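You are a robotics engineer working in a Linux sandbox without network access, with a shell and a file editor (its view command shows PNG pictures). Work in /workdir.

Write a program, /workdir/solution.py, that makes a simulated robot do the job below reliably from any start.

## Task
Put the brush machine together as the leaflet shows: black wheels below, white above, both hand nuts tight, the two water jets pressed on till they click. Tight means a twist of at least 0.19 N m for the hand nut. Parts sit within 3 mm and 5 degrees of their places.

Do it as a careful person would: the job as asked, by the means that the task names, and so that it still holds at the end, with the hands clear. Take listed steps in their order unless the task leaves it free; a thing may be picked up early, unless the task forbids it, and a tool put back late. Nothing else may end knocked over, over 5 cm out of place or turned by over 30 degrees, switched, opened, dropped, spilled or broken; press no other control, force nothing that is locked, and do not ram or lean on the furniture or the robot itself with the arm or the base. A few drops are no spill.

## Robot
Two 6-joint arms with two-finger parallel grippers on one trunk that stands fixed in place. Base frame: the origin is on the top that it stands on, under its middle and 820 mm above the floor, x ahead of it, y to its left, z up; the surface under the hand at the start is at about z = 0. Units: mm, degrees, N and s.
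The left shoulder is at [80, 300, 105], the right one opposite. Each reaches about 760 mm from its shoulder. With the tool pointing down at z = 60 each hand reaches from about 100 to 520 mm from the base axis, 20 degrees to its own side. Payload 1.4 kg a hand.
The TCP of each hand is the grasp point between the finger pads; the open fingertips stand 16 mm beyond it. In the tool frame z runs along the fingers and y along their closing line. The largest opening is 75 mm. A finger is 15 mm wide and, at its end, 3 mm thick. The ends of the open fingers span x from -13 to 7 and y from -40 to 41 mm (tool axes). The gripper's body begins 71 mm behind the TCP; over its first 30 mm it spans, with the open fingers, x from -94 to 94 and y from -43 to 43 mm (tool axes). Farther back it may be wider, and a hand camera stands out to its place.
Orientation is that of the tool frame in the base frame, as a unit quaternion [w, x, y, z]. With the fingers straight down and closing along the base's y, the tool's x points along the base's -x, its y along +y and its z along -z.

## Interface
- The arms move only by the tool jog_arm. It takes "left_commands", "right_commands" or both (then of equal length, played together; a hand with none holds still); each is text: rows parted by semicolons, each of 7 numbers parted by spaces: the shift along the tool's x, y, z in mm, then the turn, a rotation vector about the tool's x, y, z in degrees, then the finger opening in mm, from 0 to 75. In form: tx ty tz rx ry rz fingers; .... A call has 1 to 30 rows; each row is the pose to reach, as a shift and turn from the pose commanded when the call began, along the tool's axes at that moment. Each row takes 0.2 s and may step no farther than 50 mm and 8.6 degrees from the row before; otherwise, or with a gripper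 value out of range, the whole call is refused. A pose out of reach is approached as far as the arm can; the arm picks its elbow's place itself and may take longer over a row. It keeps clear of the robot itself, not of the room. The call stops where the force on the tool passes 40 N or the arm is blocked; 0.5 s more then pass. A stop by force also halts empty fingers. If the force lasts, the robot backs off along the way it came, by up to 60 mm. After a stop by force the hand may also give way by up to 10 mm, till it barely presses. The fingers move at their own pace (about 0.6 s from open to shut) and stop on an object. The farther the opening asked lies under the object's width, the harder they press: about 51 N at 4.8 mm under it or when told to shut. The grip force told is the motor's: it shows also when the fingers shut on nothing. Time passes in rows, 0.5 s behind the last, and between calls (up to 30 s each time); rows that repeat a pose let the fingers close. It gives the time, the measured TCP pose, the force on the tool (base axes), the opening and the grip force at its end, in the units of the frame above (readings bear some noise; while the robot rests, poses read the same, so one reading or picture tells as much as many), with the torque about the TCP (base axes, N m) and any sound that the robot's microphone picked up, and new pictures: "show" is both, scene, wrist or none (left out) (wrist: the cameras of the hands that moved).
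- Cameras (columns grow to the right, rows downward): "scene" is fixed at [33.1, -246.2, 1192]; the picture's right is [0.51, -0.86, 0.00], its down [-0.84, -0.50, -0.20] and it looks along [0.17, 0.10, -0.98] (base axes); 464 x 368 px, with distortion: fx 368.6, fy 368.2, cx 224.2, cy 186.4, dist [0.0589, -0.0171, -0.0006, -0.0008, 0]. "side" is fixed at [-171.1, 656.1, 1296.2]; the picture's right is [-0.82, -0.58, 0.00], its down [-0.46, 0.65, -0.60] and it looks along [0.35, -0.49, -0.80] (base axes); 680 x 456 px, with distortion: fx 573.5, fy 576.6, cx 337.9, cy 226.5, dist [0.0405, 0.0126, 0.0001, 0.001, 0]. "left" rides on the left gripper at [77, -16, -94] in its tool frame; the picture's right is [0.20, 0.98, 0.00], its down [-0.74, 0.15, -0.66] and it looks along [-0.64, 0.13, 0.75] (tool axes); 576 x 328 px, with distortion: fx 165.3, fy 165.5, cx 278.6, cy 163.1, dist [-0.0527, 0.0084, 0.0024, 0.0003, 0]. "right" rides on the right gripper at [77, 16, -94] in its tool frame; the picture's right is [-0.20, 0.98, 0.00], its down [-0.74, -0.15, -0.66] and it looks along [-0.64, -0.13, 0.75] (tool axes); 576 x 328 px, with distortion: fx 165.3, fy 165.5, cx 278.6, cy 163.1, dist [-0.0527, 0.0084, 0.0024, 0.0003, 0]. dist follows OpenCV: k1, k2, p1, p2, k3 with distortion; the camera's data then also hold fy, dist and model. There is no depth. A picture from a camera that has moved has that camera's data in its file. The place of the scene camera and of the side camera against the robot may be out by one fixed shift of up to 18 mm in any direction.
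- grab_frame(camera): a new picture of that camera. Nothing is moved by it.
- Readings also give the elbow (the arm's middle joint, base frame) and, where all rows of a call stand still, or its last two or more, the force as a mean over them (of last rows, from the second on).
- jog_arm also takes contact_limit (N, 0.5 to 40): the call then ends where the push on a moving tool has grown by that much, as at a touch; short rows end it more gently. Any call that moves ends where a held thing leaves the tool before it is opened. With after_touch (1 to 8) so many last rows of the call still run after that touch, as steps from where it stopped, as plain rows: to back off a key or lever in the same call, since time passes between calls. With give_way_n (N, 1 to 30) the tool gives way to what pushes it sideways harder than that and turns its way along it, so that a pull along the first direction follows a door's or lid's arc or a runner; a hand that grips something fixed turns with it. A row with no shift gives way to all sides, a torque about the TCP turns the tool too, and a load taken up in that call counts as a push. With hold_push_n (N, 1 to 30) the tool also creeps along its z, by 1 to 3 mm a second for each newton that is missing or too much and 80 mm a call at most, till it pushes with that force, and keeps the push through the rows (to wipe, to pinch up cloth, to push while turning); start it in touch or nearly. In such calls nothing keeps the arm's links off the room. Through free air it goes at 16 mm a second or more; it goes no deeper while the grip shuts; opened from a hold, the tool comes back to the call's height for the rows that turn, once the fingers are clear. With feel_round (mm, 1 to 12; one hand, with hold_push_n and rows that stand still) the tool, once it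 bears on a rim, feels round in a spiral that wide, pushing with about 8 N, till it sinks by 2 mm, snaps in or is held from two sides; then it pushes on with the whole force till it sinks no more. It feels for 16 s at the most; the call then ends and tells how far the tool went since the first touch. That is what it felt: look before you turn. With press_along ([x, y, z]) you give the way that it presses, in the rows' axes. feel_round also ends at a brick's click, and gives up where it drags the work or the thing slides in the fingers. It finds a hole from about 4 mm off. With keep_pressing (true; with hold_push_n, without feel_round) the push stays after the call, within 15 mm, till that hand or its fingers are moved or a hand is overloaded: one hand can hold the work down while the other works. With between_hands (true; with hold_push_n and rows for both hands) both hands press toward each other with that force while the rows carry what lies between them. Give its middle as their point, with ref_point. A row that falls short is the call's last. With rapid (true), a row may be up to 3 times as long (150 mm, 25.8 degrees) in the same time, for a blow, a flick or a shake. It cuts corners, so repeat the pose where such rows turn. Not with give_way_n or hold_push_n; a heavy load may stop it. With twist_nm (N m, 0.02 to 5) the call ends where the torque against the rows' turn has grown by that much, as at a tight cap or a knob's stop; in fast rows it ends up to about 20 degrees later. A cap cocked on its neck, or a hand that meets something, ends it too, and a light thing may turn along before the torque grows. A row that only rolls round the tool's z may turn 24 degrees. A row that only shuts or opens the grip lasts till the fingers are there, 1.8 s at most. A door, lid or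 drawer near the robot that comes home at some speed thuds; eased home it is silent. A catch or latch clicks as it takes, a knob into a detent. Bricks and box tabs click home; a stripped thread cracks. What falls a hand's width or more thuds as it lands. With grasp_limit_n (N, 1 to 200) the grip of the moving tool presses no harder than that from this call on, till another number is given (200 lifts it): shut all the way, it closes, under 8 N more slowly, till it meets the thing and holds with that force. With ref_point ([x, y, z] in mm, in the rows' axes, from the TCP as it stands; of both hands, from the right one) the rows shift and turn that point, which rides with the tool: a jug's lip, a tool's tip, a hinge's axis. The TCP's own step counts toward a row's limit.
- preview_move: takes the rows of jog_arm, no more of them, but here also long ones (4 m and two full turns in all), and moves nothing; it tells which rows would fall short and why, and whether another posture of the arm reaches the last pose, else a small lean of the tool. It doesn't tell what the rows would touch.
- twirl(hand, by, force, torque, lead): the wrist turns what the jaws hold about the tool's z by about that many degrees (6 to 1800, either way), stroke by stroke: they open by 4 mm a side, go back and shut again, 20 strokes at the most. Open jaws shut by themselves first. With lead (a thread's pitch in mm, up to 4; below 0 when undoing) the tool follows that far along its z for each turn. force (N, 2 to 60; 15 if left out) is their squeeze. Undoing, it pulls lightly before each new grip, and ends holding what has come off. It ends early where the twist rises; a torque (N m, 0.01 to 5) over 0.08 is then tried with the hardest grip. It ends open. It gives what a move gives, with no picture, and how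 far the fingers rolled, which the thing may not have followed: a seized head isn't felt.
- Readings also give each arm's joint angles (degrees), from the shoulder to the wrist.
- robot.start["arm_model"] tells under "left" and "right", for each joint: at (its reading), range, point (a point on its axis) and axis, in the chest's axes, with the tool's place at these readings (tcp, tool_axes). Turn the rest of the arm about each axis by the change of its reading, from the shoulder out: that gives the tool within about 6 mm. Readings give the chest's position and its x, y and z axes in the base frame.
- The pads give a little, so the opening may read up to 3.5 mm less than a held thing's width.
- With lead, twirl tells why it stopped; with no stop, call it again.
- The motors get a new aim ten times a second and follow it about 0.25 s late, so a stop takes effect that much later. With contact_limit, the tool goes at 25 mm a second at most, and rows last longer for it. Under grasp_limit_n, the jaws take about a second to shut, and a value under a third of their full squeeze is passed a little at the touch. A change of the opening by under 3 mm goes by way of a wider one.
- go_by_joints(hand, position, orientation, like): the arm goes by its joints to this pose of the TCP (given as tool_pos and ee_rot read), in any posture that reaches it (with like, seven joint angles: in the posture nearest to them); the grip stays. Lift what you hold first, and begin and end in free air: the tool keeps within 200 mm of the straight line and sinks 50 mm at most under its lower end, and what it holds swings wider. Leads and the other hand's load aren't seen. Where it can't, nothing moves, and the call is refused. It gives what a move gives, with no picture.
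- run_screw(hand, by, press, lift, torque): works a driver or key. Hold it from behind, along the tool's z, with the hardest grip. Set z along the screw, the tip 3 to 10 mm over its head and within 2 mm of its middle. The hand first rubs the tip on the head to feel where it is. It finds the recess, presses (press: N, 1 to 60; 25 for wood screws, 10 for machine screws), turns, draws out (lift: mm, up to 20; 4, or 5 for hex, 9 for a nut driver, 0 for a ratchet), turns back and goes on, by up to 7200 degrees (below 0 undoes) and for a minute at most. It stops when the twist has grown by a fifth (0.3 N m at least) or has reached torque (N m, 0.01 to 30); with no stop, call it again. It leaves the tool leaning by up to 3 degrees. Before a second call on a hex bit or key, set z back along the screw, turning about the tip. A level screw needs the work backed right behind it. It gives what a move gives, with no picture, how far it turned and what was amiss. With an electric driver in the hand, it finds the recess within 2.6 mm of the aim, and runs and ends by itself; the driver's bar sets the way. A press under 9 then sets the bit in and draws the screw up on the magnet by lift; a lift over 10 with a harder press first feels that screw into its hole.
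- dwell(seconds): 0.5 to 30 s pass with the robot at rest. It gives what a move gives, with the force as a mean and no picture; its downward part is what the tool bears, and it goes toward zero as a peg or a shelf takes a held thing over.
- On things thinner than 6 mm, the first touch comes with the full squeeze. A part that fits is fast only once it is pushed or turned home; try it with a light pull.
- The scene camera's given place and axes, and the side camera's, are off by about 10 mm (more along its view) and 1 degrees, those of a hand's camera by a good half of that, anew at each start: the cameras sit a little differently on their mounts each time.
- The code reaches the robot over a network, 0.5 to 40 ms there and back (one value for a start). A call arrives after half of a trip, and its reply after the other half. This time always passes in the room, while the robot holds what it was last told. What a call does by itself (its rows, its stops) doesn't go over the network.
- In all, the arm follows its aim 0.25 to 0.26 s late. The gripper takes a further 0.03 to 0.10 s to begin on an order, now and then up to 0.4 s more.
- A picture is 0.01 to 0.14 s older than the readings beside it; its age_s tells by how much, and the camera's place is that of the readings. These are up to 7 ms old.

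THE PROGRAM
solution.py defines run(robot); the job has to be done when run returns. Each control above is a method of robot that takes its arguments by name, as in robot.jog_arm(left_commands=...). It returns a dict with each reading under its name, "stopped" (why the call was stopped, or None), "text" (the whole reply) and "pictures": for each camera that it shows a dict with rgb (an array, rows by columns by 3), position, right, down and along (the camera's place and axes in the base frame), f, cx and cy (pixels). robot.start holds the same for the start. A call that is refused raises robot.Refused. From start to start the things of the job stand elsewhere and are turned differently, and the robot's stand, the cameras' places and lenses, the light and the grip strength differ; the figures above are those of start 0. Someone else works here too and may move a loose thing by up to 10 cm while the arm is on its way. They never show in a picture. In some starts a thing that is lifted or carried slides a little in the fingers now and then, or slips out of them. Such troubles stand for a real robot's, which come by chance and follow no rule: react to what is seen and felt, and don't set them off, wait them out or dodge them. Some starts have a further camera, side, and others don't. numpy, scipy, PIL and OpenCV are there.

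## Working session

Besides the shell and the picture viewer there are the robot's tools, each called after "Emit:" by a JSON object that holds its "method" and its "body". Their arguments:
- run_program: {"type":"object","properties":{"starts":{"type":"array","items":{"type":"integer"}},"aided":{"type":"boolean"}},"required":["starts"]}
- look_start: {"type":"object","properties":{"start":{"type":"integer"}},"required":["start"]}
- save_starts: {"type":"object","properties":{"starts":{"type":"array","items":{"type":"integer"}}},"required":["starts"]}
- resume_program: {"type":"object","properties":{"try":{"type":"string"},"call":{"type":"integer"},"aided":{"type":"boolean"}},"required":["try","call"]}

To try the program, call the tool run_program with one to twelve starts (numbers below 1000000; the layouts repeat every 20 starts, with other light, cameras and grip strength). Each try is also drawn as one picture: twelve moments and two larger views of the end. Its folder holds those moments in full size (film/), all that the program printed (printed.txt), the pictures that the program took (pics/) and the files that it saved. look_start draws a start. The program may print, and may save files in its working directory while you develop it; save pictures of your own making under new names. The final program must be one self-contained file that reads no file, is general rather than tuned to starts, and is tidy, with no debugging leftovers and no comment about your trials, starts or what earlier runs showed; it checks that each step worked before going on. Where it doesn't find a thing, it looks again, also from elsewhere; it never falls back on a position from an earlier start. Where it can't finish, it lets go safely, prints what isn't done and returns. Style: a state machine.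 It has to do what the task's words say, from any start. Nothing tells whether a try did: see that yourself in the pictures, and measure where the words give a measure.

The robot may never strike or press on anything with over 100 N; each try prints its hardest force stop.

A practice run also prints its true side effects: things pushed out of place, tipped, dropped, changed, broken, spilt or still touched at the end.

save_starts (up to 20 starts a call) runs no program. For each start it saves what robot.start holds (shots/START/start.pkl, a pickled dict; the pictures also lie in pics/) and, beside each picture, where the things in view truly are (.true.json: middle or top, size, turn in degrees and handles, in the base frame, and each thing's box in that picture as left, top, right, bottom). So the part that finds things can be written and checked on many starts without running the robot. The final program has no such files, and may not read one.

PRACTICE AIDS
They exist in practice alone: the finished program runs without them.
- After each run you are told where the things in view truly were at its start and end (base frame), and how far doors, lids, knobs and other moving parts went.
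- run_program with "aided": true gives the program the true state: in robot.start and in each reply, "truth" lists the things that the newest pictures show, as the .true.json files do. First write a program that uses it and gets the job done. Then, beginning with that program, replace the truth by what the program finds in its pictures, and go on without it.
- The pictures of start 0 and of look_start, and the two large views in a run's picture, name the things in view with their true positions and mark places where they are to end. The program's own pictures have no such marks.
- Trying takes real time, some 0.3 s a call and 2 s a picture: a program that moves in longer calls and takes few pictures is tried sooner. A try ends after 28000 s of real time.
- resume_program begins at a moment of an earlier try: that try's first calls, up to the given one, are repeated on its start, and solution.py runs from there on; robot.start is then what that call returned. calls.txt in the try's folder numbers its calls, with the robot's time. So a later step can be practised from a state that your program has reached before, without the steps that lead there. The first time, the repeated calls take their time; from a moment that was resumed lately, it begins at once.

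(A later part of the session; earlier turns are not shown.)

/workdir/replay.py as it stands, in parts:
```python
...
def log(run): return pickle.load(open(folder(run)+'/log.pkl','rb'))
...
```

```bash
cd /workdir && python3 - <<'E'
from replay import log
import glob,os
for r in sorted(glob.glob('runs/00[78]*')):
    L=log(os.path.basename(r))['log']
    for n,(nm,k,e) in enumerate(L,1):
        x={kk:v for kk,v in e.items() if kk not in('clock','pictures','truth','stopped','taken','heard') and not kk.startswith(('left_','right_','chest'))}
        if x and 'refused' not in x: print(r[5:],n,x if len(str(x))<330 else str(x)[:330], e.get('right_joint angles'))
L=log('008_start9')['log']
for n in (147,148,149,150): print(n,L[n-1][2].get('right_joint angles'),L[n-1][1].get('right_commands','')[-130:])
print(L[148][2].keys())
E
grep -E "^149" runs/008_start9/calls.txt | cut -c1-300
```

```text
007_start1 1 {"right joints allow a turn about the tool's z of": [190.0, -50.0]} [-60.0, -0.8, 0.0, 97.7, 80.2, 83.6, -59.6]
007_start1 2 {"right joints allow a turn about the tool's z of": [150.0, -90.0]} [-28.2, -9.3, 0.0, 93.1, 65.3, 74.9, -23.8]
007_start1 4 {"right joints allow a turn about the tool's z of": [130.0, -110.0]} [-21.7, 0.9, 0.0, 78.3, 37.8, 70.6, -10.0]
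007_start1 5 {"right joints allow a turn about the tool's z of": [130.0, -110.0]} [-21.7, 0.9, 0.0, 78.2, 37.7, 70.6, -10.0]
007_start1 7 {"right joints allow a turn about the tool's z of": [130.0, -110.0]} [-21.7, 0.9, 0.0, 78.2, 37.6, 70.6, -10.0]
007_start1 9 {"right joints allow a turn about the tool's z of": [130.0, -110.0]} [-21.6, 0.9, 0.0, 78.2, 37.4, 70.6, -10.0]
007_start1 11 {"right joints allow a turn about the tool's z of": [130.0, -110.0]} [-21.6, 0.9, 0.0, 78.1, 37.5, 70.5, -9.9]
007_start1 13 {"right joints allow a turn about the tool's z of": [150.0, -90.0]} [-28.9, -9.5, 0.0, 92.9, 64.6, 74.0, -24.7]
007_start1 14 {"left joints allow a turn about the tool's z of": [120.0, -120.0]} [-28.9, -9.5, 0.0, 93.0, 64.6, 74.1, -24.7]
007_start1 15 {"left joints allow a turn about the tool's z of": [90.0, -150.0]} [-28.9, -9.5, 0.0, 93.0, 64.7, 74.1, -24.7]
007_start1 17 {"left joints allow a turn about the tool's z of": [110.0, -130.0]} [-28.9, -9.5, 0.0, 93.1, 64.7, 74.1, -24.7]
007_start1 18 {"left joints allow a turn about the tool's z of": [110.0, -130.0]} [-28.9, -9.5, 0.0, 93.1, 64.7, 74.1, -24.7]
007_start1 20 {"left joints allow a turn about the tool's z of": [110.0, -130.0]} [-29.0, -9.5, 0.0, 93.1, 64.7, 74.1, -24.7]
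007_start1 22 {"left joints allow a turn about the tool's z of": [110.0, -130.0]} [-29.0, -9.5, 0.0, 93.1, 64.7, 74.1, -24.7]
007_start1 24 {"left joints allow a turn about the tool's z of": [110.0, -130.0]} [-29.0, -9.5, 0.0, 93.2, 64.7, 74.1, -24.7]
007_start1 26 {"left joints allow a turn about the tool's z of": [90.0, -150.0]} [-29.0, -9.6, 0.0, 93.2, 64.7, 74.1, -24.7]
007_start1 28 {"right joints allow a turn about the tool's z of": [90.0, -160.0]} [38.8, -1.1, 0.0, 76.0, 86.1, 100.0, 27.2]
007_start1 30 {"right joints allow a turn about the tool's z of": [100.0, -150.0]} [39.5, -18.0, 0.0, 111.8, 66.0, 103.7, 20.2]
007_start1 32 {"right joints allow a turn about the tool's z of": [110.0, -130.0]} [51.3, -1.6, 0.0, 89.2, 70.7, 98.2, 7.8]
007_start1 34 {"right joints allow a turn about the tool's z of": [170.0, -80.0]} [-3.2, -6.8, 0.0, 82.4, 83.4, 77.4, -37.9]
007_start1 36 {"right joints allow a turn about the tool's z of": [160.0, -90.0]} [-29.1, -9.0, 0.0, 92.3, 68.5, 77.0, -31.3]
007_start1 37 {"left joints allow a turn about the tool's z of": [110.0, -130.0]} [-29.2, -9.0, 0.0, 92.4, 68.5, 76.9, -31.2]
007_start1 39 {"left joints allow a turn about the tool's z of": [140.0, -100.0]} [-29.2, -9.0, 0.0, 92.4, 68.5, 76.9, -31.2]
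007_start1 41 {"left joints allow a turn about the tool's z of": [90.0, -150.0]} [-29.2, -9.1, 0.0, 92.5, 68.5, 76.9, -31.2]
007_start1 42 {"right joints allow a turn about the tool's z of": [150.0, -90.0]} [-30.8, 1.1, 0.0, 98.1, 72.6, 89.0, -27.0]
007_start1 44 {"right joints allow a turn about the tool's z of": [190.0, -50.0]} [-27.7, 16.8, 0.0, 79.5, 79.9, 83.4, -58.6]
007_start1 46 {"right joints allow a turn about the tool's z of": [100.0, -140.0]} [-24.3, 15.8, 0.0, 81.0, 74.4, 97.1, 13.4]
007_start1 48 {"right joints allow a turn about the tool's z of": [160.0, -90.0]} [-28.1, -10.4, 0.0, 93.1, 68.1, 77.8, -30.2]
007_start1 49 {"left joints allow a turn about the tool's z of": [130.0, -120.0]} [-28.2, -10.4, 0.0, 93.1, 68.1, 77.7, -30.3]
007_start1 51 {"left joints allow a turn about the tool's z of": [120.0, -120.0]} [-28.2, -10.4, 0.0, 93.2, 68.1, 77.7, -30.3]
007_start1 53 {"left joints allow a turn about the tool's z of": [90.0, -150.0]} [-28.2, -10.5, 0.0, 93.3, 68.0, 77.7, -30.3]
007_start1 54 {"right joints allow a turn about the tool's z of": [120.0, -120.0]} [68.5, 62.2, 0.0, 18.8, 70.7, 95.7, 0.5]
007_start1 55 {"right joints allow a turn about the tool's z of": [120.0, -120.0]} [68.5, 62.5, 0.0, 18.5, 71.1, 95.7, 0.5]
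007_start1 57 {"right joints allow a turn about the tool's z of": [120.0, -120.0]} [67.3, 63.6, 0.0, 20.0, 71.1, 95.2, 0.0]
007_start1 58 {"right joints allow a turn about the tool's z of": [120.0, -120.0]} [67.2, 65.0, 0.0, 18.2, 70.7, 95.6, 0.3]
007_start1 59 {"right joints allow a turn about the tool's z of": [120.0, -120.0]} [67.3, 56.6, 0.0, 42.6, 57.3, 95.3, 0.4]
007_start1 61 {"right joints allow a turn about the tool's z of": [120.0, -120.0]} [67.2, 56.9, 0.0, 41.8, 54.7, 95.5, 0.4]
007_start1 62 {"right joints allow a turn about the tool's z of": [120.0, -120.0]} [67.3, 56.9, 0.0, 41.5, 54.8, 95.5, 0.4]
007_start1 63 {"right joints allow a turn about the tool's z of": [120.0, -120.0]} [67.2, 57.1, 0.0, 40.9, 54.9, 95.4, 0.2]
007_start1 65 {"right joints allow a turn about the tool's z of": [120.0, -120.0]} [67.1, 60.4, 0.0, 25.2, 64.3, 95.2, 0.2]
007_start1 66 {"right joints allow a turn about the tool's z of": [140.0, -110.0]} [36.8, -12.4, 0.0, 112.9, 52.7, 90.5, -9.7]
007_start1 68 {"right joints allow a turn about the tool's z of": [130.0, -110.0]} [36.7, -13.2, 0.0, 116.4, 50.3, 89.9, -9.4]
007_start1 69 {"right joints allow a turn about the tool's z of": [140.0, -110.0]} [36.9, -12.8, 0.0, 116.4, 50.4, 90.2, -9.5]
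007_start1 70 {"right joints allow a turn about the tool's z of": [130.0, -110.0]} [36.6, -13.0, 0.0, 116.4, 50.3, 90.1, -9.6]
007_start1 71 {"right joints allow a turn about the tool's z of": [140.0, -110.0]} [36.8, -13.1, 0.0, 116.4, 50.4, 90.1, -9.7]
007_start1 73 {"right joints allow a turn about the tool's z of": [130.0, -110.0]} [36.7, -13.1, 0.0, 116.3, 50.4, 90.2, -9.6]
007_start1 74 {"right joints allow a turn about the tool's z of": [140.0, -110.0]} [36.9, -13.1, 0.0, 116.2, 50.5, 90.1, -9.7]
007_start1 75 {"right joints allow a turn about the tool's z of": [130.0, -110.0]} [36.9, -13.1, 0.0, 116.2, 50.4, 90.3, -9.5]
007_start1 76 {"right joints allow a turn about the tool's z of": [140.0, -110.0]} [36.7, -13.1, 0.0, 115.8, 50.6, 90.1, -9.9]
007_start1 78 {"right joints allow a turn about the tool's z of": [130.0, -110.0]} [36.7, -13.0, 0.0, 117.9, 48.4, 90.0, -9.8]
007_start1 80 {"right joints allow a turn about the tool's z of": [130.0, -110.0]} [36.7, -12.9, 0.0, 118.0, 48.6, 90.1, -9.7]
007_start1 81 {"right joints allow a turn about the tool's z of": [140.0, -110.0]} [36.6, -12.7, 0.0, 119.8, 47.2, 89.9, -9.7]
007_start1 82 {"right joints allow a turn about the tool's z of": [130.0, -110.0]} [36.8, -12.9, 0.0, 120.0, 46.6, 90.0, -9.7]
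007_start1 84 {"right joints allow a turn about the tool's z of": [130.0, -110.0]} [36.6, -12.9, 0.0, 119.6, 46.8, 90.0, -9.7]
007_start1 85 {"right joints allow a turn about the tool's z of": [130.0, -110.0]} [36.8, -12.8, 0.0, 120.0, 46.5, 90.0, -9.7]
007_start1 86 {"right joints allow a turn about the tool's z of": [130.0, -110.0]} [36.8, -12.8, 0.0, 120.0, 46.0, 90.0, -9.7]
007_start1 87 {"right joints allow a turn about the tool's z of": [130.0, -110.0]} [36.5, -12.8, 0.0, 112.2, 54.0, 89.6, -9.8]
007_start1 88 {"right joints allow a turn about the tool's z of": [140.0, -110.0]} [36.1, -20.4, 0.0, 115.2, 58.1, 89.6, -10.6]
007_start1 90 {"right joints allow a turn about the tool's z of": [160.0, -90.0]} [-28.3, -9.8, 0.0, 93.4, 67.6, 77.5, -30.4]
007_start1 91 {"left joints allow a turn about the tool's z of": [140.0, -120.0]} [-28.3, -9.8, 0.0, 93.3, 67.5, 77.5, -30.5]
007_start1 93 {"left joints allow a turn about the tool's z of": [140.0, -120.0]} [-28.3, -9.8, 0.0, 93.3, 67.5, 77.5, -30.5]
007_start1 94 {"left joints allow a turn about the tool's z of": [140.0, -120.0]} [-28.4, -9.8, 0.0, 93.3, 67.5, 77.5, -30.5]
007_start1 96 {"left joints allow a turn about the tool's z of": [140.0, -110.0]} [-28.4, -9.8, 0.0, 93.2, 67.5, 77.5, -30.5]
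007_start1 97 {"left joints allow a turn about the tool's z of": [140.0, -110.0]} [-28.4, -9.8, 0.0, 93.2, 67.5, 77.5, -30.5]
007_start1 99 {"left joints allow a turn about the tool's z of": [140.0, -120.0]} [-28.4, -9.7, 0.0, 93.2, 67.5, 77.5, -30.5]
007_start1 100 {"left joints allow a turn about the tool's z of": [110.0, -120.0]} [-28.5, -9.7, 0.0, 93.0, 67.5, 77.4, -30.5]
007_start1 101 {"left joints allow a turn about the tool's z of": [110.0, -120.0]} [-28.5, -9.7, 0.0, 93.0, 67.5, 77.4, -30.5]
007_start1 103 {"left joints allow a turn about the tool's z of": [120.0, -120.0]} [-28.5, -9.7, 0.0, 93.0, 67.5, 77.4, -30.5]
007_start1 104 {"left joints allow a turn about the tool's z of": [110.0, -120.0]} [-28.5, -9.7, 0.0, 93.0, 67.5, 77.4, -30.5]
007_start1 105 {"left joints allow a turn about the tool's z of": [110.0, -120.0]} [-28.5, -9.7, 0.0, 93.0, 67.5, 77.4, -30.5]
007_start1 106 {"left joints allow a turn about the tool's z of": [110.0, -120.0]} [-28.5, -9.7, 0.0, 92.9, 67.5, 77.4, -30.5]
007_start1 108 {"left joints allow a turn about the tool's z of": [110.0, -120.0]} [-28.5, -9.7, 0.0, 92.9, 67.5, 77.4, -30.5]
007_start1 109 {"left joints allow a turn about the tool's z of": [110.0, -120.0]} [-28.5, -9.7, 0.0, 92.9, 67.5, 77.4, -30.5]
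007_start1 110 {"left joints allow a turn about the tool's z of": [120.0, -120.0]} [-28.5, -9.7, 0.0, 92.9, 67.5, 77.4, -30.5]
007_start1 111 {"left joints allow a turn about the tool's z of": [110.0, -120.0]} [-28.5, -9.7, 0.0, 92.9, 67.5, 77.4, -30.5]
007_start1 113 {"left joints allow a turn about the tool's z of": [110.0, -120.0]} [-28.5, -9.7, 0.0, 92.9, 67.5, 77.4, -30.5]
007_start1 114 {"left joints allow a turn about the tool's z of": [110.0, -120.0]} [-28.5, -9.7, 0.0, 92.8, 67.5, 77.4, -30.5]
007_start1 115 {"left joints allow a turn about the tool's z of": [120.0, -120.0]} [-28.5, -9.7, 0.0, 92.8, 67.5, 77.4, -30.5]
007_start1 116 {"left joints allow a turn about the tool's z of": [110.0, -120.0]} [-28.5, -9.6, 0.0, 92.8, 67.5, 77.4, -30.5]
007_start1 118 {"left joints allow a turn about the tool's z of": [110.0, -120.0]} [-28.5, -9.6, 0.0, 92.8, 67.5, 77.4, -30.5]
007_start1 120 {"left joints allow a turn about the tool's z of": [110.0, -120.0]} [-28.5, -9.6, 0.0, 92.8, 67.4, 77.4, -30.5]
007_start1 121 {"left joints allow a turn about the tool's z of": [120.0, -120.0]} [-28.6, -9.6, 0.0, 92.8, 67.4, 77.4, -30.5]
007_start1 123 {"left joints allow a turn about the tool's z of": [110.0, -120.0]} [-28.6, -9.6, 0.0, 92.7, 67.4, 77.4, -30.5]
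007_start1 124 {"left joints allow a turn about the tool's z of": [110.0, -120.0]} [-28.6, -9.6, 0.0, 92.7, 67.4, 77.4, -30.6]
007_start1 125 {"left joints allow a turn about the tool's z of": [110.0, -120.0]} [-28.6, -9.6, 0.0, 92.7, 67.4, 77.4, -30.6]
007_start1 126 {"left joints allow a turn about the tool's z of": [110.0, -120.0]} [-28.6, -9.6, 0.0, 92.7, 67.4, 77.4, -30.6]
007_start1 127 {"left joints allow a turn about the tool's z of": [110.0, -120.0]} [-28.6, -9.6, 0.0, 92.7, 67.4, 77.4, -30.6]
007_start14 1 {"right joints allow a turn about the tool's z of": [120.0, -120.0]} [0.5, 18.1, 0.0, 76.8, 77.4, 89.3, 0.8]
007_start14 2 {"right joints allow a turn about the tool's z of": [150.0, -90.0]} [-28.9, -10.1, 0.0, 93.1, 65.2, 74.6, -24.2]
007_start14 4 {"right joints allow a turn about the tool's z of": [130.0, -110.0]} [-21.6, 1.4, 0.0, 77.9, 38.3, 70.3, -10.1]
007_start14 5 {"right joints allow a turn about the tool's z of": [130.0, -110.0]} [-21.6, 1.4, 0.0, 77.8, 38.3, 70.3, -10.1]
007_start14 7 {"right joints allow a turn about the tool's z of": [130.0, -110.0]} [-21.6, 1.4, 0.0, 77.8, 38.1, 70.3, -10.1]
007_start14 9 {"right joints allow a turn about the tool's z of": [130.0, -110.0]} [-21.6, 1.4, 0.0, 77.8, 37.7, 70.3, -10.1]
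007_start14 11 {"right joints allow a turn about the tool's z of": [130.0, -110.0]} [-21.6, 1.4, 0.0, 77.8, 37.7, 70.2, -9.7]
007_start14 13 {"right joints allow a turn about the tool's z of": [150.0, -90.0]} [-28.2, -8.8, 0.0, 92.1, 65.8, 74.6, -24.5]
007_start14 14 {"left joints allow a turn about the tool's z of": [120.0, -120.0]} [-28.2, -8.8, 0.0, 92.1, 65.9, 74.7, -24.5]
007_start14 15 {"left joints allow a turn about the tool's z of": [90.0, -150.0]} [-28.3, -8.8, 0.0, 92.1, 66.0, 74.7, -24.5]
007_start14 17 {"left joints allow a turn about the tool's z of": [110.0, -130.0]} [-28.3, -8.8, 0.0, 92.2, 66.0, 74.7, -24.5]
007_start14 18 {"left joints allow a turn about the tool's z of": [110.0, -130.0]} [-28.3, -8.8, 0.0, 92.2, 66.0, 74.7, -24.5]
007_start14 20 {"left joints allow a turn about the tool's z of": [110.0, -130.0]} [-28.3, -8.8, 0.0, 92.2, 66.0, 74.7, -24.5]
007_start14 22 {"left joints allow a turn about the tool's z of": [110.0, -130.0]} [-28.3, -8.8, 0.0, 92.2, 66.0, 74.7, -24.5]
007_start14 24 {"left joints allow a turn about the tool's z of": [110.0, -130.0]} [-28.3, -8.8, 0.0, 92.2, 66.0, 74.7, -24.5]
007_start14 26 {"left joints allow a turn about the tool's z of": [90.0, -150.0]} [-28.3, -8.9, 0.0, 92.2, 66.0, 74.7, -24.5]
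007_start14 28 {"right joints allow a turn about the tool's z of": [100.0, -150.0]} [33.5, -16.5, 0.0, 89.6, 81.5, 100.1, 21.6]
007_start14 30 {"right joints allow a turn about the tool's z of": [90.0, -160.0]} [38.5, -20.5, 0.0, 113.4, 66.3, 100.7, 27.1]
007_start14 32 {"right joints allow a turn about the tool's z of": [110.0, -140.0]} [50.4, -4.2, 0.0, 91.7, 69.2, 95.3, 14.6]
007_start14 34 {"right joints allow a turn about the tool's z of": [160.0, -80.0]} [-5.7, -8.2, 0.0, 83.7, 83.0, 74.5, -32.0]
007_start14 36 {"right joints allow a turn about the tool's z of": [150.0, -100.0]} [-28.1, -9.1, 0.0, 91.7, 67.5, 73.8, -24.1]
007_start14 37 {"left joints allow a turn about the tool's z of": [110.0, -130.0]} [-28.1, -9.1, 0.0, 91.8, 67.5, 73.8, -24.0]
007_start14 39 {"left joints allow a turn about the tool's z of": [130.0, -110.0]} [-28.1, -9.2, 0.0, 91.8, 67.4, 73.8, -24.0]
007_start14 41 {"left joints allow a turn about the tool's z of": [90.0, -160.0]} [-28.2, -9.2, 0.0, 91.9, 67.4, 73.7, -24.0]
007_start14 42 {"right joints allow a turn about the tool's z of": [150.0, -100.0]} [-30.8, 1.5, 0.0, 97.4, 72.6, 85.6, -20.5]
007_start14 44 {"right joints allow a turn about the tool's z of": [180.0, -60.0]} [-26.6, 16.7, 0.0, 78.4, 78.2, 80.1, -51.9]
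007_start14 46 {"right joints allow a turn about the tool's z of": [100.0, -140.0]} [-23.8, 16.0, 0.0, 80.2, 73.7, 93.8, 20.0]
007_start14 48 {"right joints allow a turn about the tool's z of": [150.0, -90.0]} [-27.2, -9.9, 0.0, 92.7, 66.7, 74.5, -23.2]
007_start14 49 {"left joints allow a turn about the tool's z of": [120.0, -130.0]} [-27.2, -9.9, 0.0, 92.8, 66.6, 74.5, -23.3]
007_start14 51 {"left joints allow a turn about the tool's z of": [110.0, -130.0]} [-27.3, -10.0, 0.0, 92.9, 66.6, 74.4, -23.3]
007_start14 53 {"left joints allow a turn about the tool's z of": [90.0, -160.0]} [-27.3, -10.0, 0.0, 92.9, 66.6, 74.4, -23.3]
007_start14 54 {"left joints allow a turn about the tool's z of": [120.0, -120.0]} [-27.3, -10.0, 0.0, 93.0, 66.6, 74.4, -23.3]
< truncated lines 120-2162 >
...nts allow a turn about the tool's z of": [150.0, -90.0]} [-57.4, -5.7, 0.0, 135.1, 14.4, 77.0, -23.7]
008_start9 293 {"right joints allow a turn about the tool's z of": [150.0, -90.0]} [-57.4, -5.7, 0.0, 135.1, 14.5, 76.9, -23.6]
008_start9 295 {"right joints allow a turn about the tool's z of": [150.0, -90.0]} [-57.2, -7.8, 0.0, 130.0, 22.3, 77.0, -23.5]
008_start9 296 {"right joints allow a turn about the tool's z of": [20.0, -50.0]} [0.8, -0.1, 0.0, 76.6, 86.9, 59.1, -64.9]
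008_start9 298 {"right joints allow a turn about the tool's z of": [200.0, -50.0]} [0.6, -0.5, 0.0, 80.1, 84.1, 59.2, -65.7]
008_start9 299 {"right joints allow a turn about the tool's z of": [200.0, -50.0]} [0.8, -1.3, 0.0, 80.5, 84.1, 59.3, -65.6]
008_start9 301 {"right joints allow a turn about the tool's z of": [200.0, -50.0]} [0.8, -1.4, 0.0, 80.5, 84.1, 59.3, -65.6]
008_start9 303 {"right joints allow a turn about the tool's z of": [200.0, -50.0]} [0.8, -1.4, 0.0, 80.3, 84.1, 59.3, -65.7]
008_start9 304 {"right joints allow a turn about the tool's z of": [200.0, -50.0]} [0.7, -1.4, 0.0, 80.6, 84.2, 59.2, -65.7]
008_start9 306 {"right joints allow a turn about the tool's z of": [200.0, -50.0]} [0.7, -1.3, 0.0, 80.3, 84.2, 59.4, -65.5]
008_start9 307 {"right joints allow a turn about the tool's z of": [200.0, -50.0]} [0.8, -1.1, 0.0, 80.6, 84.0, 59.3, -65.4]
008_start9 309 {"right joints allow a turn about the tool's z of": [200.0, -50.0]} [0.5, -3.3, 0.0, 84.4, 80.8, 59.4, -65.4]
008_start9 310 {"right joints allow a turn about the tool's z of": [200.0, -50.0]} [0.8, -2.4, 0.0, 83.1, 82.4, 59.4, -65.3]
008_start9 312 {"right joints allow a turn about the tool's z of": [200.0, -50.0]} [1.1, -1.0, 0.0, 83.5, 82.6, 60.3, -65.3]
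008_start9 314 {"right joints allow a turn about the tool's z of": [50.0, -200.0]} [24.5, -3.6, 0.0, 86.4, 79.0, 124.5, 64.2]
008_start9 315 {"right joints allow a turn about the tool's z of": [50.0, -190.0]} [24.4, -3.6, 0.0, 86.3, 79.0, 124.7, 64.1]
008_start9 316 {"right joints allow a turn about the tool's z of": [50.0, -190.0]} [24.5, -3.6, 0.0, 86.3, 78.9, 125.1, 64.0]
008_start9 317 {"right joints allow a turn about the tool's z of": [200.0, -50.0]} [1.0, -2.9, 0.0, 85.7, 80.2, 59.8, -64.6]
008_start9 319 {"right joints allow a turn about the tool's z of": [200.0, -50.0]} [1.0, -2.8, 0.0, 85.7, 79.9, 59.5, -65.0]
008_start9 320 {"right joints allow a turn about the tool's z of": [50.0, -200.0]} [24.5, -3.5, 0.0, 86.5, 78.5, 125.6, 64.0]
008_start9 321 {"right joints allow a turn about the tool's z of": [50.0, -190.0]} [24.2, -3.6, 0.0, 86.4, 78.5, 125.6, 63.9]
008_start9 322 {"right joints allow a turn about the tool's z of": [50.0, -190.0]} [24.2, -3.8, 0.0, 86.9, 78.3, 125.0, 63.9]
008_start9 323 {"right joints allow a turn about the tool's z of": [200.0, -50.0]} [0.9, -3.0, 0.0, 86.1, 80.0, 59.8, -64.5]
008_start9 325 {"right joints allow a turn about the tool's z of": [200.0, -50.0]} [0.9, -2.9, 0.0, 86.0, 79.7, 59.5, -65.0]
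008_start9 326 {"right joints allow a turn about the tool's z of": [50.0, -200.0]} [24.6, -3.6, 0.0, 86.8, 78.4, 125.5, 64.2]
008_start9 327 {"right joints allow a turn about the tool's z of": [50.0, -190.0]} [24.4, -3.8, 0.0, 86.9, 78.2, 125.6, 63.9]
008_start9 328 {"right joints allow a turn about the tool's z of": [50.0, -190.0]} [24.2, -3.8, 0.0, 87.0, 78.2, 125.2, 63.9]
008_start9 329 {"right joints allow a turn about the tool's z of": [200.0, -50.0]} [1.0, -2.9, 0.0, 86.2, 79.9, 59.8, -64.8]
008_start9 331 {"right joints allow a turn about the tool's z of": [200.0, -50.0]} [0.9, -2.8, 0.0, 86.2, 79.7, 59.5, -65.4]
008_start9 332 {"right joints allow a turn about the tool's z of": [50.0, -200.0]} [24.4, -3.4, 0.0, 86.8, 78.6, 125.4, 64.7]
008_start9 333 {"right joints allow a turn about the tool's z of": [50.0, -200.0]} [24.5, -3.4, 0.0, 86.6, 78.7, 125.5, 64.8]
008_start9 334 {"right joints allow a turn about the tool's z of": [50.0, -200.0]} [24.6, -3.4, 0.0, 86.6, 79.0, 125.5, 64.9]
008_start9 335 {"right joints allow a turn about the tool's z of": [200.0, -50.0]} [0.9, -3.3, 0.0, 86.7, 79.5, 59.8, -64.9]
008_start9 337 {"right joints allow a turn about the tool's z of": [200.0, -50.0]} [0.9, -3.1, 0.0, 86.6, 79.4, 59.7, -65.2]
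008_start9 338 {"right joints allow a turn about the tool's z of": [50.0, -200.0]} [24.5, -3.6, 0.0, 87.1, 78.3, 125.2, 64.3]
008_start9 339 {"right joints allow a turn about the tool's z of": [50.0, -190.0]} [24.4, -3.6, 0.0, 86.9, 78.4, 125.3, 64.2]
008_start9 340 {"right joints allow a turn about the tool's z of": [50.0, -190.0]} [24.4, -3.6, 0.0, 87.0, 78.2, 125.3, 64.1]
008_start9 341 {"right joints allow a turn about the tool's z of": [200.0, -50.0]} [0.9, -3.1, 0.0, 86.7, 79.6, 59.8, -64.8]
008_start9 343 {"right joints allow a turn about the tool's z of": [200.0, -50.0]} [0.9, -3.0, 0.0, 86.5, 79.4, 59.8, -65.2]
008_start9 344 {"right joints allow a turn about the tool's z of": [50.0, -200.0]} [24.6, -3.8, 0.0, 87.5, 77.9, 125.3, 64.0]
008_start9 345 {"right joints allow a turn about the tool's z of": [50.0, -190.0]} [24.3, -3.8, 0.0, 87.3, 78.1, 125.4, 64.0]
008_start9 346 {"right joints allow a turn about the tool's z of": [50.0, -190.0]} [24.4, -3.8, 0.0, 87.3, 78.0, 125.4, 64.0]
008_start9 347 {"right joints allow a turn about the tool's z of": [200.0, -50.0]} [1.0, -3.1, 0.0, 86.8, 79.6, 59.9, -64.9]
008_start9 349 {"right joints allow a turn about the tool's z of": [200.0, -50.0]} [0.9, -3.0, 0.0, 86.8, 79.3, 59.8, -65.3]
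008_start9 350 {"right joints allow a turn about the tool's z of": [50.0, -200.0]} [24.4, -3.6, 0.0, 87.4, 78.1, 125.0, 64.3]
008_start9 351 {"right joints allow a turn about the tool's z of": [50.0, -200.0]} [24.5, -3.7, 0.0, 87.2, 78.2, 125.2, 64.3]
008_start9 352 {"right joints allow a turn about the tool's z of": [50.0, -200.0]} [24.5, -3.7, 0.0, 87.3, 78.2, 125.2, 64.3]
008_start9 353 {"right joints allow a turn about the tool's z of": [200.0, -50.0]} [1.0, -3.3, 0.0, 87.1, 79.2, 59.9, -64.5]
008_start9 355 {"right joints allow a turn about the tool's z of": [200.0, -50.0]} [0.9, -3.1, 0.0, 87.0, 78.9, 59.5, -65.2]
008_start9 356 {"right joints allow a turn about the tool's z of": [50.0, -200.0]} [24.4, -3.8, 0.0, 87.8, 77.6, 125.3, 63.9]
008_start9 357 {"right joints allow a turn about the tool's z of": [50.0, -200.0]} [24.4, -3.8, 0.0, 87.5, 77.8, 125.4, 64.1]
008_start9 358 {"right joints allow a turn about the tool's z of": [50.0, -200.0]} [24.5, -3.9, 0.0, 87.5, 77.8, 125.4, 64.3]
008_start9 359 {"right joints allow a turn about the tool's z of": [200.0, -50.0]} [0.9, -3.3, 0.0, 87.2, 79.2, 59.9, -64.8]
008_start9 361 {"right joints allow a turn about the tool's z of": [200.0, -50.0]} [0.9, -3.1, 0.0, 87.1, 79.0, 59.7, -65.3]
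008_start9 362 {"right joints allow a turn about the tool's z of": [50.0, -200.0]} [24.5, -3.7, 0.0, 87.8, 77.8, 125.2, 64.4]
008_start9 363 {"right joints allow a turn about the tool's z of": [50.0, -200.0]} [24.5, -3.8, 0.0, 87.6, 77.9, 125.4, 64.4]
008_start9 364 {"right joints allow a turn about the tool's z of": [50.0, -200.0]} [24.5, -3.8, 0.0, 87.6, 77.9, 125.4, 64.4]
008_start9 365 {"right joints allow a turn about the tool's z of": [200.0, -50.0]} [0.9, -3.4, 0.0, 87.4, 79.2, 59.9, -64.7]
008_start9 367 {"right joints allow a turn about the tool's z of": [200.0, -50.0]} [0.9, -3.2, 0.0, 87.3, 78.9, 59.8, -65.2]
008_start9 368 {"right joints allow a turn about the tool's z of": [50.0, -200.0]} [24.6, -3.8, 0.0, 88.0, 77.7, 125.1, 64.3]
008_start9 369 {"right joints allow a turn about the tool's z of": [50.0, -190.0]} [24.5, -3.7, 0.0, 87.5, 78.1, 125.4, 64.6]
008_start9 370 {"right joints allow a turn about the tool's z of": [50.0, -190.0]} [24.6, -3.8, 0.0, 87.5, 77.6, 125.4, 64.5]
008_start9 371 {"right joints allow a turn about the tool's z of": [200.0, -50.0]} [0.9, -3.4, 0.0, 87.6, 78.9, 59.9, -65.0]
008_start9 373 {"right joints allow a turn about the tool's z of": [200.0, -50.0]} [0.8, -3.3, 0.0, 87.5, 78.8, 59.8, -65.3]
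008_start9 374 {"right joints allow a turn about the tool's z of": [50.0, -200.0]} [24.6, -3.9, 0.0, 88.2, 77.5, 125.0, 64.0]
008_start9 375 {"right joints allow a turn about the tool's z of": [50.0, -190.0]} [24.4, -4.1, 0.0, 88.1, 77.4, 125.1, 63.7]
008_start9 376 {"right joints allow a turn about the tool's z of": [50.0, -190.0]} [24.4, -4.1, 0.0, 88.3, 76.9, 125.2, 63.7]
008_start9 377 {"right joints allow a turn about the tool's z of": [200.0, -50.0]} [1.0, -3.5, 0.0, 87.8, 78.7, 59.9, -64.5]
008_start9 379 {"right joints allow a turn about the tool's z of": [200.0, -50.0]} [0.9, -3.3, 0.0, 87.7, 78.4, 59.8, -65.0]
008_start9 380 {"right joints allow a turn about the tool's z of": [50.0, -200.0]} [24.5, -3.6, 0.0, 88.0, 77.8, 125.3, 64.7]
008_start9 381 {"right joints allow a turn about the tool's z of": [50.0, -200.0]} [24.6, -3.7, 0.0, 87.9, 77.9, 125.5, 64.9]
008_start9 382 {"right joints allow a turn about the tool's z of": [50.0, -200.0]} [24.6, -3.8, 0.0, 88.1, 77.2, 125.6, 64.8]
008_start9 383 {"right joints allow a turn about the tool's z of": [200.0, -50.0]} [1.0, -3.4, 0.0, 87.8, 78.8, 59.8, -64.7]
008_start9 385 {"right joints allow a turn about the tool's z of": [200.0, -50.0]} [0.9, -3.3, 0.0, 87.7, 78.5, 59.7, -65.2]
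008_start9 386 {"right joints allow a turn about the tool's z of": [50.0, -200.0]} [24.7, -3.9, 0.0, 88.5, 77.3, 125.5, 64.5]
008_start9 387 {"right joints allow a turn about the tool's z of": [50.0, -190.0]} [24.4, -4.0, 0.0, 88.3, 77.3, 125.6, 64.3]
008_start9 388 {"right joints allow a turn about the tool's z of": [50.0, -190.0]} [24.4, -4.0, 0.0, 88.3, 77.3, 125.4, 64.3]
008_start9 389 {"right joints allow a turn about the tool's z of": [200.0, -50.0]} [1.0, -3.7, 0.0, 88.2, 78.4, 59.9, -64.7]
008_start9 391 {"right joints allow a turn about the tool's z of": [200.0, -50.0]} [0.9, -3.4, 0.0, 88.0, 78.3, 59.7, -65.2]
008_start9 392 {"right joints allow a turn about the tool's z of": [50.0, -200.0]} [24.6, -3.8, 0.0, 88.4, 77.4, 125.4, 64.7]
008_start9 393 {"right joints allow a turn about the tool's z of": [50.0, -200.0]} [24.6, -3.9, 0.0, 88.2, 77.5, 125.6, 64.7]
008_start9 394 {"right joints allow a turn about the tool's z of": [50.0, -200.0]} [24.4, -3.9, 0.0, 88.3, 77.0, 125.6, 64.6]
008_start9 395 {"right joints allow a turn about the tool's z of": [200.0, -50.0]} [0.8, -3.5, 0.0, 88.2, 78.5, 60.0, -64.7]
008_start9 397 {"right joints allow a turn about the tool's z of": [200.0, -50.0]} [0.8, -3.4, 0.0, 88.1, 78.4, 59.9, -65.0]
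008_start9 398 {"right joints allow a turn about the tool's z of": [50.0, -200.0]} [24.6, -3.6, 0.0, 88.3, 77.8, 125.1, 65.0]
008_start9 399 {"right joints allow a turn about the tool's z of": [50.0, -200.0]} [24.6, -3.7, 0.0, 88.1, 77.9, 125.3, 64.9]
008_start9 400 {"right joints allow a turn about the tool's z of": [50.0, -200.0]} [24.4, -3.7, 0.0, 88.2, 77.4, 125.3, 64.9]
008_start9 401 {"right joints allow a turn about the tool's z of": [200.0, -50.0]} [0.9, -3.5, 0.0, 88.1, 78.6, 59.8, -64.9]
008_start9 403 {"right joints allow a turn about the tool's z of": [200.0, -50.0]} [0.8, -3.4, 0.0, 88.0, 78.4, 59.7, -65.3]
008_start9 404 {"right joints allow a turn about the tool's z of": [50.0, -200.0]} [24.6, -3.9, 0.0, 88.6, 77.3, 125.3, 64.7]
008_start9 405 {"right joints allow a turn about the tool's z of": [50.0, -190.0]} [24.5, -3.9, 0.0, 88.5, 77.3, 125.5, 64.7]
008_start9 406 {"right joints allow a turn about the tool's z of": [50.0, -190.0]} [24.4, -4.0, 0.0, 88.9, 76.9, 125.5, 64.6]
008_start9 407 {"right joints allow a turn about the tool's z of": [200.0, -50.0]} [1.0, -3.4, 0.0, 87.9, 78.6, 60.0, -64.7]
008_start9 409 {"right joints allow a turn about the tool's z of": [200.0, -50.0]} [1.0, -3.3, 0.0, 87.9, 78.4, 59.8, -65.2]
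008_start9 410 {"right joints allow a turn about the tool's z of": [50.0, -200.0]} [24.5, -3.8, 0.0, 88.5, 77.3, 125.2, 64.7]
008_start9 411 {"right joints allow a turn about the tool's z of": [50.0, -200.0]} [24.6, -4.0, 0.0, 88.5, 77.2, 125.5, 64.7]
008_start9 412 {"right joints allow a turn about the tool's z of": [50.0, -200.0]} [24.6, -4.0, 0.0, 88.7, 76.9, 125.5, 64.7]
008_start9 413 {"right joints allow a turn about the tool's z of": [200.0, -50.0]} [1.0, -3.7, 0.0, 88.6, 78.0, 60.0, -64.7]
008_start9 415 {"right joints allow a turn about the tool's z of": [200.0, -50.0]} [1.0, -3.5, 0.0, 88.6, 77.8, 59.9, -65.2]
008_start9 416 {"right joints allow a turn about the tool's z of": [50.0, -200.0]} [24.5, -3.8, 0.0, 88.8, 77.1, 125.1, 64.1]
008_start9 417 {"right joints allow a turn about the tool's z of": [50.0, -200.0]} [24.5, -3.9, 0.0, 88.7, 77.1, 125.3, 64.1]
008_start9 418 {"right joints allow a turn about the tool's z of": [50.0, -200.0]} [24.5, -4.1, 0.0, 89.0, 76.5, 125.3, 64.1]
008_start9 419 {"right joints allow a turn about the tool's z of": [200.0, -50.0]} [0.9, -3.8, 0.0, 88.8, 77.9, 59.7, -64.8]
008_start9 421 {"right joints allow a turn about the tool's z of": [200.0, -50.0]} [0.9, -3.5, 0.0, 88.6, 78.0, 59.6, -65.9]
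008_start9 422 {"right joints allow a turn about the tool's z of": [100.0, -150.0], 'stopped in row 15 (right hand)': 'the held thing left the tool; the commanded pose is now the measured one'} [18.7, -13.2, 0.0, 99.1, 53.8, 109.6, 23.4]
008_start9 423 {"right joints allow a turn about the tool's z of": [100.0, -150.0]} [18.3, -14.9, 0.0, 100.6, 52.5, 107.7, 21.6]
008_start9 424 {"right joints allow a turn about the tool's z of": [100.0, -150.0]} [18.3, -15.6, 0.0, 100.6, 52.1, 104.4, 22.1]
008_start9 426 {"right joints allow a turn about the tool's z of": [100.0, -140.0]} [18.0, -14.0, 0.0, 93.3, 57.7, 102.2, 20.0]
008_start9 427 {"right joints allow a turn about the tool's z of": [100.0, -150.0]} [20.3, -19.5, 0.0, 95.0, 61.4, 102.2, 20.0]
008_start9 430 {"right joints allow a turn about the tool's z of": [150.0, -90.0]} [-27.0, -10.3, 0.0, 92.5, 63.2, 76.7, -24.1]
147 None 
148 [13.3, -15.6, 0.0, 113.3, 47.8, 93.6, 2.9] 97 -1.041 8.502 -0.007 3.988 0.106 0.000; 20.165 -0.443 6.997 0.311 4.142 0.345 0.000; 20.165 -0.443 6.997 0.311 4.142 0.345 0.000
149 [13.1, -15.7, 0.0, 113.2, 47.8, 93.6, 2.8] 0.000 0.000 0.000 0.000 0.000 0.000 44.000; 0.000 0.000 0.000 0.000 0.000 0.000 44.000
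150 [12.9, -17.8, 0.0, 112.2, 48.4, 93.6, 2.7] .146 0.004 -3.349 0.184 44.000; -28.096 -5.500 -27.146 0.004 -3.349 0.184 44.000; -28.096 -5.500 -27.146 0.004 -3.349 0.184 44.000
dict_keys(['stopped', 'clock', 'left_tool_pos', 'left_ee_rot', 'left_ft_force', 'left_mean force', 'left_wrist_torque', 'left_grip_width', 'left_finger_force', 'left_joint angles', 'left_elbow', 'right_tool_pos', 'right_ee_rot', 'right_ft_force', 'right_mean force', 'right_wrist_torque', 'right_grip_width', 'right_finger_force', 'right_joint angles', 'right_elbow', 'right hand out of reach, approached as far as the arm can', "right joints allow a turn about the tool's z of", 'chest position', 'chest axes', 'truth', 'pictures'])
149 314.0 s jog_arm
```

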